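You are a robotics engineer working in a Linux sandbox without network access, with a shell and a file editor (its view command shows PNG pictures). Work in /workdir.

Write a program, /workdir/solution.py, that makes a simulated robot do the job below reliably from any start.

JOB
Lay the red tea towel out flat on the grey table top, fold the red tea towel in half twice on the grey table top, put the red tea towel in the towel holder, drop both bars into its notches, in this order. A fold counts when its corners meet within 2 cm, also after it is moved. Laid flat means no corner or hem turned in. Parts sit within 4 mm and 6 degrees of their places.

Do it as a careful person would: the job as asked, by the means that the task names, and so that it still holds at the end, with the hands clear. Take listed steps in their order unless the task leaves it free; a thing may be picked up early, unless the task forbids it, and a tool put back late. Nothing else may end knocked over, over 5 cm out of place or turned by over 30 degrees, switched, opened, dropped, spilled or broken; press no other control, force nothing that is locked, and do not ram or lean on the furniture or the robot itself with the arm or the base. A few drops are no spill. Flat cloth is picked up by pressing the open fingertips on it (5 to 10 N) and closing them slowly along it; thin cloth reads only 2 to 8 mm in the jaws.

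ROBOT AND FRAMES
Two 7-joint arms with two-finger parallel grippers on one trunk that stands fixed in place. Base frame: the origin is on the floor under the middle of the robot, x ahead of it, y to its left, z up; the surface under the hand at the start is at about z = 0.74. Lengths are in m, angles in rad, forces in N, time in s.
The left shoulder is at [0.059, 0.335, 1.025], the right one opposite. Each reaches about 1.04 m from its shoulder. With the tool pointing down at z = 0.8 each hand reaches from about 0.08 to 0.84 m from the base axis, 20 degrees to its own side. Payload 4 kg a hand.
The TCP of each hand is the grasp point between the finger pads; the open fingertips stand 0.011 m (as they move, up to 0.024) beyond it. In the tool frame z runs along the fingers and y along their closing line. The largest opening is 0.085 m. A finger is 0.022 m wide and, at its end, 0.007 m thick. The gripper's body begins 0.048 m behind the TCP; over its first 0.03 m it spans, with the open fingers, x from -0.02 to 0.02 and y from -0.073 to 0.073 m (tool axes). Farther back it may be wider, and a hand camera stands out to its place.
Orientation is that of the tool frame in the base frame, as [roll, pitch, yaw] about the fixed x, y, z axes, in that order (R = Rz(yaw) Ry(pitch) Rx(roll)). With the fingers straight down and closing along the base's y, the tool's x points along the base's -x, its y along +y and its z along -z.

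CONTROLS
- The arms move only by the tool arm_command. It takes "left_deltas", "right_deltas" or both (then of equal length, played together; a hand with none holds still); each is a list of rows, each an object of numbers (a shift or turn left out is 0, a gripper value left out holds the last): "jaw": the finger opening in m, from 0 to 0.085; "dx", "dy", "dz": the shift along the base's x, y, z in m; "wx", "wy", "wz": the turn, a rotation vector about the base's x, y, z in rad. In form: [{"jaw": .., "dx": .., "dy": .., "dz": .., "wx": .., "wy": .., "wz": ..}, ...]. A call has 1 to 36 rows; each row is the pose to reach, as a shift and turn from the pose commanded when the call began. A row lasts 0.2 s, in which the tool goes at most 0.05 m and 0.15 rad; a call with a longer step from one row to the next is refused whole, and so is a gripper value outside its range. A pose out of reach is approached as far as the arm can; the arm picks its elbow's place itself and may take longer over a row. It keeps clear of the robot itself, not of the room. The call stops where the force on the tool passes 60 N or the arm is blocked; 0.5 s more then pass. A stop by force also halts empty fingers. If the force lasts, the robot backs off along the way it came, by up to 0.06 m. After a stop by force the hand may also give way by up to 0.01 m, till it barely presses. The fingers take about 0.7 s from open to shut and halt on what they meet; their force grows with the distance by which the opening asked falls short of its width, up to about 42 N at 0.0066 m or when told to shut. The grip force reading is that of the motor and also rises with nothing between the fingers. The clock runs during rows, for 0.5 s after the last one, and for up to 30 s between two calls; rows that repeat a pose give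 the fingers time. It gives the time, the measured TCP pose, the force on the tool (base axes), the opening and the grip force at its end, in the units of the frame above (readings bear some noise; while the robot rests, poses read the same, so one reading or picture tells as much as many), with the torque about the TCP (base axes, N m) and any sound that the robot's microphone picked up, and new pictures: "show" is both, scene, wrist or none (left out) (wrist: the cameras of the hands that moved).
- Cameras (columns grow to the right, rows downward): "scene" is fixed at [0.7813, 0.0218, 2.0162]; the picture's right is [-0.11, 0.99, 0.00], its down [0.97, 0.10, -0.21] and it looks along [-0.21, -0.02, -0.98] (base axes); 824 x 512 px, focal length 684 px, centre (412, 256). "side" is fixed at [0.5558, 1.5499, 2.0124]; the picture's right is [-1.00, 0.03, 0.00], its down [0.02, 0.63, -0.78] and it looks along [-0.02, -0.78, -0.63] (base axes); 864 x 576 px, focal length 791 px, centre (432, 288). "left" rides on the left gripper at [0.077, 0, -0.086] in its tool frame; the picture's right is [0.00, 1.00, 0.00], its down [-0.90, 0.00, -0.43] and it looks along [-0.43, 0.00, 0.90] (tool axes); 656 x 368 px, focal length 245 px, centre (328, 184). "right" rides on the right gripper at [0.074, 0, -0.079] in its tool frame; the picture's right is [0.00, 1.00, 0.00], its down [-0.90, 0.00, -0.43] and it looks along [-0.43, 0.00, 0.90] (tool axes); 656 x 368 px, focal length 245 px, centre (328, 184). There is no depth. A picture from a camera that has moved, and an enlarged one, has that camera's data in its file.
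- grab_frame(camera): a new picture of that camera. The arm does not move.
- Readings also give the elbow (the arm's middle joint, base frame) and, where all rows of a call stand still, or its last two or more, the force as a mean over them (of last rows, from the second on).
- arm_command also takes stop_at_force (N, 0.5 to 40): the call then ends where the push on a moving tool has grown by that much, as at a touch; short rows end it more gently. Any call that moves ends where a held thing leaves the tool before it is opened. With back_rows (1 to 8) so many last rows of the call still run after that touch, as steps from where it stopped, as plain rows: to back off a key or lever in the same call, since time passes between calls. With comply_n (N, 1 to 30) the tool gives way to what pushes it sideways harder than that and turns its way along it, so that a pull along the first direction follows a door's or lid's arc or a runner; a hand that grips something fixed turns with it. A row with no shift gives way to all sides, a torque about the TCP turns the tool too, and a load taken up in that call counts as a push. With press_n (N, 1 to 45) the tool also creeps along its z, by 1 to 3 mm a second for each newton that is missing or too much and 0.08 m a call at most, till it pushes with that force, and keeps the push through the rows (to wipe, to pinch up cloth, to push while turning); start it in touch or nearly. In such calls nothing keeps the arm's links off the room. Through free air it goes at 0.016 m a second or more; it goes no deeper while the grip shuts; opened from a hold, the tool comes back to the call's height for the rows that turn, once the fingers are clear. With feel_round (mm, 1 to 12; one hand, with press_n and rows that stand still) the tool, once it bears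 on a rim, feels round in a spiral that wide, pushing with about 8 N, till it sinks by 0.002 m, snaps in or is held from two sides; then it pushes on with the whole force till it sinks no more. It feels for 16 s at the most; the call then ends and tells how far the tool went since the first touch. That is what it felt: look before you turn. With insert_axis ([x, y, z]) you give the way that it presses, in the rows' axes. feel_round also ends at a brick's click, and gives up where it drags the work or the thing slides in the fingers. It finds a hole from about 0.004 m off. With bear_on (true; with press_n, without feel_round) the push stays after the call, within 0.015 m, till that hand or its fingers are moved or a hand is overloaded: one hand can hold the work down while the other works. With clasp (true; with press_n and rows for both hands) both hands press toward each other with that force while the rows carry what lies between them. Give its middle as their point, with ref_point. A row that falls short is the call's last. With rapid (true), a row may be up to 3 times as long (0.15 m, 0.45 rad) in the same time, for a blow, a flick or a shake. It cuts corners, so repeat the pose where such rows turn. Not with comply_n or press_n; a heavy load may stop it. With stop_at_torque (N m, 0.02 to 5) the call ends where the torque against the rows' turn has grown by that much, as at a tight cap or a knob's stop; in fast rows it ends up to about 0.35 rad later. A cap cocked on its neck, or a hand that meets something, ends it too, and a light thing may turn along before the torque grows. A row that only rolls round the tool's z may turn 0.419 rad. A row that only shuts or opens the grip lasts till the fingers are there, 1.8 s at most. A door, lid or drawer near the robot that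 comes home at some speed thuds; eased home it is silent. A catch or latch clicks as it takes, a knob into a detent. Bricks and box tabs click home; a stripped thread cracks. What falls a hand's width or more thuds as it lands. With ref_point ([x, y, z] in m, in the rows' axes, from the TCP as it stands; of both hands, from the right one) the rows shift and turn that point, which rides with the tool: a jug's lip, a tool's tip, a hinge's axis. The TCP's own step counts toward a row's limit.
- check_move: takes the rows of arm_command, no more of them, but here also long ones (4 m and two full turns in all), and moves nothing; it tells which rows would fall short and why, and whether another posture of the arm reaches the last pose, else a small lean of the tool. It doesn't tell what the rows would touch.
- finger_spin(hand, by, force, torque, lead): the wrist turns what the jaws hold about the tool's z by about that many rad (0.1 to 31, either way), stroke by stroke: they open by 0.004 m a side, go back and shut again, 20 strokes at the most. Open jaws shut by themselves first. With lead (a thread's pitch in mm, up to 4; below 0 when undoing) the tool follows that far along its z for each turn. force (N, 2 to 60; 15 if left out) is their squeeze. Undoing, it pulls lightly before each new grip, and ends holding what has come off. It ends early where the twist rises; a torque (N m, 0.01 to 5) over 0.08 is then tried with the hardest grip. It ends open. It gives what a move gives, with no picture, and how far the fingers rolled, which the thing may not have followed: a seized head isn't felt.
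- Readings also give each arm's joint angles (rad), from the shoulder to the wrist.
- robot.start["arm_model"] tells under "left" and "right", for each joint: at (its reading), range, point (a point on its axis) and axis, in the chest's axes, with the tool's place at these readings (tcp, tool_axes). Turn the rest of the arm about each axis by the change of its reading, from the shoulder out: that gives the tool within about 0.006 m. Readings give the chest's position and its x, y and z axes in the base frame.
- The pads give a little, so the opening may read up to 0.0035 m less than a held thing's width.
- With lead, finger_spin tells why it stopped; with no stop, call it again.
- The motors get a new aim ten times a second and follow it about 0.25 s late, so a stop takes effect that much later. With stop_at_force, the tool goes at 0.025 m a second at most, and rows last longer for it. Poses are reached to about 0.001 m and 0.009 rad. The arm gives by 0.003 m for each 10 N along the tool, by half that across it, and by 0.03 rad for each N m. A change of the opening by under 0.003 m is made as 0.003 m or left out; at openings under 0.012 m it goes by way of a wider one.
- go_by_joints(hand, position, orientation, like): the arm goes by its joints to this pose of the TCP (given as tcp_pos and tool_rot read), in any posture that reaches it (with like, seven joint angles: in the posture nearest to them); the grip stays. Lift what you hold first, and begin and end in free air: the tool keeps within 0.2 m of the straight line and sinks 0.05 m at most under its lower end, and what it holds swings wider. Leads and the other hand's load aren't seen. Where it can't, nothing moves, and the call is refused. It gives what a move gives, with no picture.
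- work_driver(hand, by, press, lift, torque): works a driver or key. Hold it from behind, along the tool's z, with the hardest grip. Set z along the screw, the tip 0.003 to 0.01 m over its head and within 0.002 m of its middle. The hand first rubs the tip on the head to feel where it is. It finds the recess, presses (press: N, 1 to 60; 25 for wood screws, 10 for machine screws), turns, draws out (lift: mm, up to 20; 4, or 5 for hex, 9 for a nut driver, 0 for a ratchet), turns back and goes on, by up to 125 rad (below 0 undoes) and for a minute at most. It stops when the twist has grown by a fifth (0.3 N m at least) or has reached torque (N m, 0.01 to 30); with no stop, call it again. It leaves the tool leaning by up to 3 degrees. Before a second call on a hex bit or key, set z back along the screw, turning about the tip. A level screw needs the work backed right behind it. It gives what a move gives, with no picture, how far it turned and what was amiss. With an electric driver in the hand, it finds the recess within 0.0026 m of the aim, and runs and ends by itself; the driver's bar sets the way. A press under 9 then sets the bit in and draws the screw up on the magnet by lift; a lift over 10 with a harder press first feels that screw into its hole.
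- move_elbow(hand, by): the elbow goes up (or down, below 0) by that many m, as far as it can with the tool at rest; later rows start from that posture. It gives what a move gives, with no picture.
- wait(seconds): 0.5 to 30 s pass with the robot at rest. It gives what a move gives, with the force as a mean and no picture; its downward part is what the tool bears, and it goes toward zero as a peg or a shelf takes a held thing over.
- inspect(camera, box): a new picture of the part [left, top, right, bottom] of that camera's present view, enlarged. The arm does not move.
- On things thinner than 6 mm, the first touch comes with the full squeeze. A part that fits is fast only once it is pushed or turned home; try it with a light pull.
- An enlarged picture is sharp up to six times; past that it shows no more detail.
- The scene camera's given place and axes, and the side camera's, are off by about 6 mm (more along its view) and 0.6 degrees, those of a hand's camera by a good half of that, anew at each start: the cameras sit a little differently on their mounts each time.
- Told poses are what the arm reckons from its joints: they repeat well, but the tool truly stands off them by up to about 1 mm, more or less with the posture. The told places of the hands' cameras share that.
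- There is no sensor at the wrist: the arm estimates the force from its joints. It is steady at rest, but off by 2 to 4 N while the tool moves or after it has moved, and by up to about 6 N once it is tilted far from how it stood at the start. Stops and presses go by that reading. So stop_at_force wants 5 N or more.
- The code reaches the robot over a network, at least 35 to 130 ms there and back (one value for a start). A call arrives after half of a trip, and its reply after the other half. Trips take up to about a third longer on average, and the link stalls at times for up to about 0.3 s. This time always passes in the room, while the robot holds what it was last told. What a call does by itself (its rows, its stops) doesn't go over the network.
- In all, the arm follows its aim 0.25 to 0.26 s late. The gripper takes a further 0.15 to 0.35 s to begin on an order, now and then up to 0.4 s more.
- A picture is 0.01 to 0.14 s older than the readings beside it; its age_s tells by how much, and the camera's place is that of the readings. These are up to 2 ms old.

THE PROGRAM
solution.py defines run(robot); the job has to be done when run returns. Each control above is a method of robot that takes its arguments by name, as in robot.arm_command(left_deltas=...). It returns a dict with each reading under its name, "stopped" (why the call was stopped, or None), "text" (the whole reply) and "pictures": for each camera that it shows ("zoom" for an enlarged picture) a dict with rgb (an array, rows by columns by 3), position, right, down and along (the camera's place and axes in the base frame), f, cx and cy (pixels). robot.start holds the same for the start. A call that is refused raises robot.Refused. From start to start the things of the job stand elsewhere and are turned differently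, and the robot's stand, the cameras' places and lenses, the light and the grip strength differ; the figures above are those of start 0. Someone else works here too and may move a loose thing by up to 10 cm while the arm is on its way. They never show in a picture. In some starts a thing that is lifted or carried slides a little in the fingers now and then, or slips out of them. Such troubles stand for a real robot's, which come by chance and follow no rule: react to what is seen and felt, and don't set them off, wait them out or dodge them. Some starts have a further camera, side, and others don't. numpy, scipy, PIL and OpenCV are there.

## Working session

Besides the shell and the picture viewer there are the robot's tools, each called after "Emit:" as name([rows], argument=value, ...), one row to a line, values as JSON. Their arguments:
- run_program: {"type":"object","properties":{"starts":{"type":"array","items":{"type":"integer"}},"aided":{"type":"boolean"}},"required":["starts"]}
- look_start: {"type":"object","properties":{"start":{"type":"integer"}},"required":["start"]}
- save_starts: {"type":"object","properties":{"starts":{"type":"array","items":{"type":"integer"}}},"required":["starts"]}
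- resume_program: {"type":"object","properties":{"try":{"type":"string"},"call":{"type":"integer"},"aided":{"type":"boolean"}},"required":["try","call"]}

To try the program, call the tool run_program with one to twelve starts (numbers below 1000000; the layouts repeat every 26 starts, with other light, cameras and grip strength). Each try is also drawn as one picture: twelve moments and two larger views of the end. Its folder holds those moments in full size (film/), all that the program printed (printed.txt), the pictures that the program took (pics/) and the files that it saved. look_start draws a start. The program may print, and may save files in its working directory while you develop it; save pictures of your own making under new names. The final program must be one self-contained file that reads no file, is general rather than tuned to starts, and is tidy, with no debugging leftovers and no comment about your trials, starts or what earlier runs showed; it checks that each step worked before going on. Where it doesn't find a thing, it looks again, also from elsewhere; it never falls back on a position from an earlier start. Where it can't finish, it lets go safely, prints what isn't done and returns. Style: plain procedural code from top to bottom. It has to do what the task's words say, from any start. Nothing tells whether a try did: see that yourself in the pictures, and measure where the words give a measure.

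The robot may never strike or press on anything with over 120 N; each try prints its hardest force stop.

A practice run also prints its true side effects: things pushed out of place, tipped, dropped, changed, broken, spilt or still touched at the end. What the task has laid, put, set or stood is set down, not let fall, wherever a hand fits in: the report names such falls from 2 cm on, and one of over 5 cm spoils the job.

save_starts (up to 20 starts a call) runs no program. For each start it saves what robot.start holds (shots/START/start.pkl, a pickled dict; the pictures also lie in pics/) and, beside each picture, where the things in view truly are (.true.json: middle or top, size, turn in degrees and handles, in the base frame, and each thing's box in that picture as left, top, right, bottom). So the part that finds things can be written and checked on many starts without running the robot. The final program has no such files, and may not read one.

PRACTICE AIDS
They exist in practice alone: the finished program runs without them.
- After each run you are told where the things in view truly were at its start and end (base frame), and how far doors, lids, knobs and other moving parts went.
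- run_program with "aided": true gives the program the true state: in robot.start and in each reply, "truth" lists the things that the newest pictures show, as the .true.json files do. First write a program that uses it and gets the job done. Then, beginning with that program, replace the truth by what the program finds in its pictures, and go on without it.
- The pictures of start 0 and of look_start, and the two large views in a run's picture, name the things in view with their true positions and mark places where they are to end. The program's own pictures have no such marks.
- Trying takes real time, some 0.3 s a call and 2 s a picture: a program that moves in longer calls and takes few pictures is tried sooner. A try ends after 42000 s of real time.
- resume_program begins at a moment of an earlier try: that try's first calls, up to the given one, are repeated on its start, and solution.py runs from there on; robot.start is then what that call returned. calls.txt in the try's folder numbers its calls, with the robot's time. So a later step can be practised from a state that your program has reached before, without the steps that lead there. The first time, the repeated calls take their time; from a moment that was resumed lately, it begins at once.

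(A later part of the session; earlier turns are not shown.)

```bash
cd /workdir; ls; wc -l core.py find.py cloth.py fold.py bars.py main.py dev.py 2>/dev/null || ls src tools
```

```text
bars.py
cloth.py
core.py
dev.py
devbars.py
exp.py
find.py
fold.py
keep077
keep078
keep079
main.py
mounts.txt
pics
queue.txt
runs
shots
solution.py
start0
tools
  567 core.py
  137 find.py
  474 cloth.py
  262 fold.py
  198 bars.py
  118 main.py
  123 dev.py
 1879 total
```

```bash
cd /workdir; cat bars.py; cat main.py
```

```text
# ---------------------------------------------------------------- the bars

def box_corners(pose, size, height):
    """The corners of a level rectangle round a pose."""
    return [at(p, height) for p in placed(pose, np.array([[-1, -1], [-1, 1], [1, 1], [1, -1]]) * size / 2)]


def see_holder():
    """Measures the holder from above with the right hand's camera; gives its pose and the enlarged picture."""
    for tries in range(5):
        guess = S["holder"]
        pic = look({"right": {**over("right", guess[:2], math.pi, 0.44 + 0.02 * tries, 0.22), "jaw": 0.085}})["right"]
        pose = rough_holder(pic, guess[:2] - 0.35, guess[:2] + 0.35)
        if pose is not None and norm(pose[:2] - guess[:2]) < 0.025:
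            pic = enlarged("right", pic, box_corners(pose, HOLDER + (0.13, 0.08), RIM))
            exact = exact_holder(pic, pose)
            keep("holder", pic["rgb"]); dump("holder", pic); log("holder", pose, exact is not None and exact.round(4).tolist(), S.get("fit"), truth_of("towel holder"))
            if exact is not None:
                S["holder"] = np.r_[exact[:3], 0.0, 0.0]
                return S["holder"], pic
        elif pose is None:
            pose = rough_holder(grab("scene"), *EVERYWHERE)
        S["holder"] = guess if pose is None else pose
    raise Trouble("the holder is not found")


def notch_line(holder, side):
    """The pose of a bar that sits in the holder's left (side 1) or right (side -1) pair of notches."""
    return np.r_[holder[:2] + side * NOTCH_AT * across(along(holder[2])), holder[2], NOTCH_FLOOR - (CAP - SHAFT) / 2, 0.0]


def lies_on(bar, line):
    return norm(bar[:2] - line[:2]) < 0.05 and abs((bar[:2] - line[:2]) @ across(along(line[2]))) < 0.015 and abs(wrap(bar[2] - line[2], math.pi)) < 0.1


def shows_bar(pic, line):
    """Whether the picture shows a bar's dark wood along most of the line."""
    low, cell = line[:2] - 0.2, 0.002
    likeness = looks_like(*from_above(pic, low, low + 0.4, line[3] + (CAP + SHAFT) / 2, cell))["bar"]
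    spots = placed(line, np.outer(np.linspace(-0.13, 0.13, 53), [1.0, 0.0]))
    return ndimage.map_coordinates(likeness, ((spots - low) / cell).T, order=1).mean() > 0.6


def sits(bar, line):
    """Whether a measured bar lies where a seated one does."""
    if bar is None:
        return False
    off = np.r_[(bar - line)[:2] @ turn([0, 0, line[2]])[:2, :2], wrap(bar[2] - line[2], math.pi), (bar - line)[3:]]
    log("seated?", off.round(4).tolist(), S.get("fit"))
    return bool(np.all(np.abs(off) < [0.003, 0.004, 0.025, 0.005, 0.03]))


def see_bar(guess):
    """Measures a bar from close above, and from a second place if it does not lie on the table; None if it is not there."""
    for _ in range(3):
        yaw = math.pi + wrap(guess[2] + math.pi / 2, math.pi)
        pic = look({"right": {**over("right", guess[:2], yaw, guess[3] + 0.24, 0.1), "jaw": 0.05}})["right"]
        bars = rough_bars(pic, guess[:2] - 0.28, guess[:2] + 0.28)
        bar = min(bars, key=lambda b: norm(b[:2] - guess[:2]) + 2 * abs((b[:2] - guess[:2]) @ across(along(guess[2]))) + 0.1 * abs(math.sin(b[2] - guess[2])), default=None)
        if bar is None:
            return None
        if norm(bar[:2] - guess[:2]) < 0.025:
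            frame = box_corners(bar, np.array([BAR + 0.07, 0.12]), bar[3])
            pics = [enlarged("right", pic, frame)]
            exact = exact_bar(pics, bar)
            keep("bar", pics[0]["rgb"]); dump("bar", pics[0]); log("bar", bar, exact is not None and exact.round(4).tolist(), S.get("fit"), truth_of("dark wooden bar"))
            if exact is not None and exact[3] < 0.005:
                return np.r_[exact[:3], 0.0, 0.0]
            pics.append(enlarged("right", look({"right": over("right", bar[:2], yaw, bar[3] + 0.24, -0.35)})["right"], frame))
            exact = exact_bar(pics, bar if exact is None else exact)
            keep("bar2", pics[1]["rgb"]); dump("bar2", pics[1]); log("bar2", exact is not None and exact.round(4).tolist(), S.get("fit"))
            if exact is not None:
                return exact
        guess = bar
    return None


def loose_bars(holder, seated):
    """Measures the bars that are not in their notches, looking in one place after the other; gives the highest first."""
    bars = []

    def is_new(bar):
        return bar is not None and not any(lies_on(bar, known) for known in seated + bars)

    for offset in ((0.0, 0.0), (-0.2, 0.0), None, (-0.1, 0.25), (0.2, 0.0)):
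        if offset is None:
            guesses = rough_bars(grab("scene"), *EVERYWHERE)
        else:
            xy = holder[:2] + offset
            guesses = rough_bars(look({"right": {**over("right", xy, math.pi, 0.42), "jaw": 0.05}})["right"], xy - 0.35, xy + 0.35)
        log("bars at", offset, [b.round(3).tolist() for b in guesses])
        for guess in guesses:
            if is_new(guess) and is_new(bar := see_bar(guess)):
                bars.append(bar)
        if len(seated + bars) > 1:
            break
    return sorted(bars, key=lambda bar: (-bar[3], bar[0]))


def bar_grip(pose, yaw, offset, pitch, lift=0.0):
    """The hand's goal on a bar's shaft, so far from its middle and leaning along it by pitch."""
    slope = pose[4] * math.cos(yaw - pose[2])
    lean = (pitch + slope) * along(yaw)
    spot = at(pose[:2] + offset * along(yaw), pose[3] + CAP / 2 + offset * slope + lift)
    return {"tip": spot + (0.008 - 0.008 * abs(pitch)) * tool_axes(yaw, lean)[:, 2], "yaw": yaw, "lean": lean}


def obstacles(holder, bars):
    """Points on top of the holder's walls and prongs, and of the bars."""
    prongs = [(u * HOLDER[0] / 2, v * NOTCH_AT + w) for u in (-1, 1) for v in (-1, 1) for w in (-0.02, 0.0, 0.02)]
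    corners = box_corners(holder, HOLDER - 0.008, RIM)
    points = [at(xy, PRONG) for xy in placed(holder, np.array(prongs))] + [p for a, b in zip(corners, corners[1:] + corners[:1]) for p in np.linspace(a, b, 30)]
    return points + [at(bar[:2] + u * along(bar[2]), bar[3] + CAP + u * bar[4]) for bar in bars for u in np.linspace(-BAR / 2, BAR / 2, 30)]


def plan_grip(bar, line, points):
    """Yaws at the bar and at its notches, offset and pitch with which the arm reaches both and the fingers clear the points."""
    plans = []
    for yaws in ((wrap(bar[2], math.pi) + i * math.pi, line[2] + j * math.pi) for i in range(3) for j in range(3)):
        for offset in np.linspace(-0.08, 0.08, 17):
            ahead, aside, above = ((points - bar_grip(bar, yaws[0], offset, 0.0)["tip"]) @ turn([0.0, 0.0, yaws[0]])).T
            overlap = np.minimum(np.minimum(0.026 - np.abs(ahead), 0.03 + 0.42 * above - np.abs(aside)), above - 0.003).max()
            for pitch in np.linspace(-0.5, 0.5, 11):
                effort = 8 * abs(offset) + abs(pitch) + 0.05 * abs(yaws[0] - yaws[1]) + 0.1 * abs(yaws[1] - math.pi)
                plans.append((effort + (1 + 100 * overlap) * (overlap > 0), *yaws, offset, pitch))
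    for _, first, second, offset, pitch in sorted(plans):
        goals = [bar_grip(pose, yaw, offset, pitch, lift) for pose, yaw in ((bar, first), (line, second)) for lift in (0.0, 0.08)]
        spans = [posture("right", g["tip"], tool_axes(g["yaw"], g["lean"])) for g in goals]
        if all(0.277 < s < 0.71 and b < 1.88 for s, b in spans) and all(yaw_room("right", g["tip"], g["yaw"]) > 0.3 for g in goals):
            return first, second, offset, pitch
    raise Retry("a bar is out of reach")


def lower(goal):
    """Lowers the right hand gently to its goal; gives by how much something keeps it higher."""
    move({"right": goal}, speed=0.02, stop_at_force=6)
    return tip_of("right")[2] - goal["tip"][2]


def check_bar_held():
    if not SHAFT - 0.005 < width("right") < SHAFT + 0.002:
        raise Retry("the bar is not in the hand")


def leave_bar():
    """Sets down a bar that is still in the hand, and lifts the fingers clear."""
    if holds("right"):
        lower({"tip": at(S["right"]["tip"], 0.003)})
    let_go(["right"], jaw=0.026)


def set_bar(bar, line, points, blocked):
    """Takes a bar and lowers it into a pair of notches, shifting it lengthwise if an end cap lands on the prongs."""
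    first, second, offset, pitch = plan_grip(bar, line, np.array(points + blocked))
    log("plan", first, second, offset, pitch)
    grip = bar_grip(bar, first, offset, pitch)
    move({"right": [{**bar_grip(bar, first, offset, pitch, 0.1), "jaw": 0.026 if bar[3] == 0.0 else 0.032}, bar_grip(bar, first, offset, pitch, 0.04)]})
    if lower(grip) > 0.006:
        blocked.append(grip["tip"] + 0.02 * UP)
        raise Retry("the fingers met something beside the bar")
    move({"right": [{"jaw": 0.0}, {}, {}, {}]}); st("bar")
    check_bar_held()
    lift = max(0.01, CARRY - bar[3] + abs(bar[4]) * BAR / 2)
    move({"right": [bar_grip(bar, first, offset, pitch, lift), bar_grip(line, second, offset, pitch, CARRY - line[3]), bar_grip(line, second, offset, pitch, 0.032)]}, speed=0.12)
    check_bar_held()
    heights = []
    for shift in (0.0, 0.003, -0.003, 0.006, -0.006, 0.01, -0.01, 0.0):
        goal = bar_grip(line, second, offset + shift, pitch)
        if heights:
            move({"right": [{"tip": S["right"]["tip"] + 0.005 * UP}, {"tip": goal["tip"] + (heights[-1] + 0.005) * UP}]})
        heights.append(lower(goal)); log("shift", shift, "high", heights[-1])
        if heights[-1] < max(0.007, heights[0] - 0.006):
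            break
    let_go(["right"], jaw=0.026)


def drop_bars():
    """Goes on until the pictures show a bar seated in each pair of notches."""
    blocked = []
    for _ in range(12):
        try:
            if S["right"]["tip"][2] < TOP + 0.095 or holds("right"):
                leave_bar()
            holder, pic = see_holder()
            lines = [notch_line(holder, side) for side in (-1, 1)]
            done = [shows_bar(pic, line) and (sits(exact_bar([pic], line), line) or sits(see_bar(line), line)) for line in lines]
            log("seated", done)
            if all(done):
                return
            seated, free = ([line for line, state in zip(lines, done) if state == wanted] for wanted in (True, False))
            bars = loose_bars(holder, seated)
            if not bars:
                raise Retry("no loose bar is seen")
            line = max(free, key=lambda line: lies_on(bars[0], line) - any(lies_on(bar, line) for bar in bars[1:]))
            set_bar(bars[0], line, obstacles(holder, bars[1:] + seated), blocked)
        except (Retry, Trouble) as why:
            log("again:", str(why)[:70])
    raise Trouble("the bars are not both in their notches")
# ---------------------------------------------------------------- the job

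def find_holder():
    """Finds the holder roughly in the first pictures, or else in new ones with the hands moved aside."""
    pics = [S["now"]["pictures"][name] for name in ("scene", "right", "left")]
    for y in (0.45, 0.15, None):
        for pic in pics:
            if (pose := rough_holder(pic, *EVERYWHERE)) is not None:
                return pose
        if y is not None:
            pics = list(look({h: {"tip": at([0.4, SIDE[h] * y], 0.4), "yaw": math.pi} for h in HANDS}).values()) + [grab("scene")]
    raise Trouble("the holder is not found")


def table_edges(pics):
    x, y = S["holder"][:2]
    return np.array([table_edge(pics, (0.12, y + 0.26), (x - 0.1, y + 0.7), 0, 1),
                     table_edge(pics, (x - 0.2, y + 0.55), (x + 0.25, y + 1.0), 1, -1)], float)


def set_zone(near, left, right):
    S["wall"] = left - TABLE[1]
    S["table"] = {"near": near, "front": max(near + 0.035, 0.37), "far": near + TABLE[0], "left": left, "right": right,
                  "middle": max((left + right) / 2, right + LONG / 2 + 0.025)}


def find_zone(scene):
    """Finds the table's near and left edges and the room that holder and bars leave; an edge counts once two looks agree on it."""
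    x, y = S["holder"][:2]
    seen = [table_edges([scene])]
    near, left = np.where(np.isnan(seen[0]), (x - 0.3, y + 0.8), seen[0])
    set_zone(near, left, y + HOLDER[1] / 2)
    edges = np.full(2, np.nan)
    for step in (0.1, 0.03, 0.17, 0.0):
        seen.append(table_edges(survey_pictures(S["table"]["front"] + step)))
        edges = np.where(np.isnan(edges) & (np.abs(seen[-1] - seen[:-1]) < 0.035).any(0), seen[-1], edges)
        log("edges", seen[0], seen[-1])
        if not np.isnan(edges).any():
            break
    else:
        raise Trouble("the table's edges are not found")
    xy = S["holder"][:2] - [0.12, 0.0]
    pic = look({"right": over("right", xy, math.pi, 0.47)})["right"]
    pose = rough_holder(pic, xy - 0.4, xy + 0.4)
    S["holder"] = S["holder"] if pose is None else pose
    ends = [bar[1] + abs(math.sin(bar[2])) * BAR / 2 for bar in rough_bars(pic, xy - 0.4, xy + 0.4)]
    set_zone(*edges, max([p[1] for p in box_corners(S["holder"], HOLDER, 0.0)] + ends))
    log("zone", {k: round(float(v), 3) for k, v in S["table"].items()}, S["holder"], np.array(ends))


def find_things():
    """Finds the holder, the table's edges and the free room on the table."""
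    for _ in range(3):
        try:
            S["holder"] = find_holder()
            find_zone(S["robot"].start["pictures"]["scene"])
            return
        except Retry as why:
            log("again:", str(why)[:70])
            go_home()
    raise Trouble("the table cannot be looked over")


def stow_towel():
    """Lays the towel flat, folds it twice and puts it in the holder; whenever a check fails, it begins again."""
    begun = carried = False
    while time_left():
        try:
            if carried:
                let_go(["right"])
                fetch_back()
                carried = False
            if begun:
                recover()
            begun = True
            flat = lay_flat(); log("FLAT")
            first_fold(flat); log("FOLD1")
            strip = measure(survey(), 0.004)
            check_strip(strip, flat)
            middle = second_fold(strip); log("FOLD2")
            stack = see_stack("right", middle, along(see_holder()[0][2] - math.pi / 2)); st("stack")
            check_stack(stack, flat, 0.012)
            carried = True
            into_holder(stack); log("IN")
            check_in_holder(flat)
            return
        except Retry as why:
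            log("AGAIN:", str(why)[:70])
    raise Trouble("the folds did not come right")


def clear_hands():
    """Sets down what a hand still holds, and takes both hands clear of the things."""
    try:
        if holds("right") and width("right") > SHAFT - 0.005:
            leave_bar()
        elif any(holds(hand) for hand in HANDS):
            recover()
        move({h: {"tip": at(S[h]["tip"], max(0.25, S[h]["tip"][2] - TOP)), "jaw": 0.06} for h in HANDS})
    except Retry:
        go_home()


def run(robot):
    S.update(robot=robot, arms=robot.start["arm_model"]); begin(robot)
    note(robot.start)
    for hand in HANDS:
        read_hand(hand)
    steps = [(find_things, "finding the things"), (stow_towel, "laying, folding and stowing the towel"), (drop_bars, "dropping the bars into their notches")]
    try:
        while steps:
            steps[0][0]()
            steps.pop(0)
        print("The towel lies folded in the holder, and both bars sit in their notches."); log("BARS")
    except (Trouble, Retry) as why:
        print("Not done: %s (%s)." % ("; ".join(name for _, name in steps), why)); log("TROUBLE", why)
    clear_hands()
    st("end"); log("gaps", gaps(), truth_of("towel holder"), truth_of("dark wooden bar"))
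```

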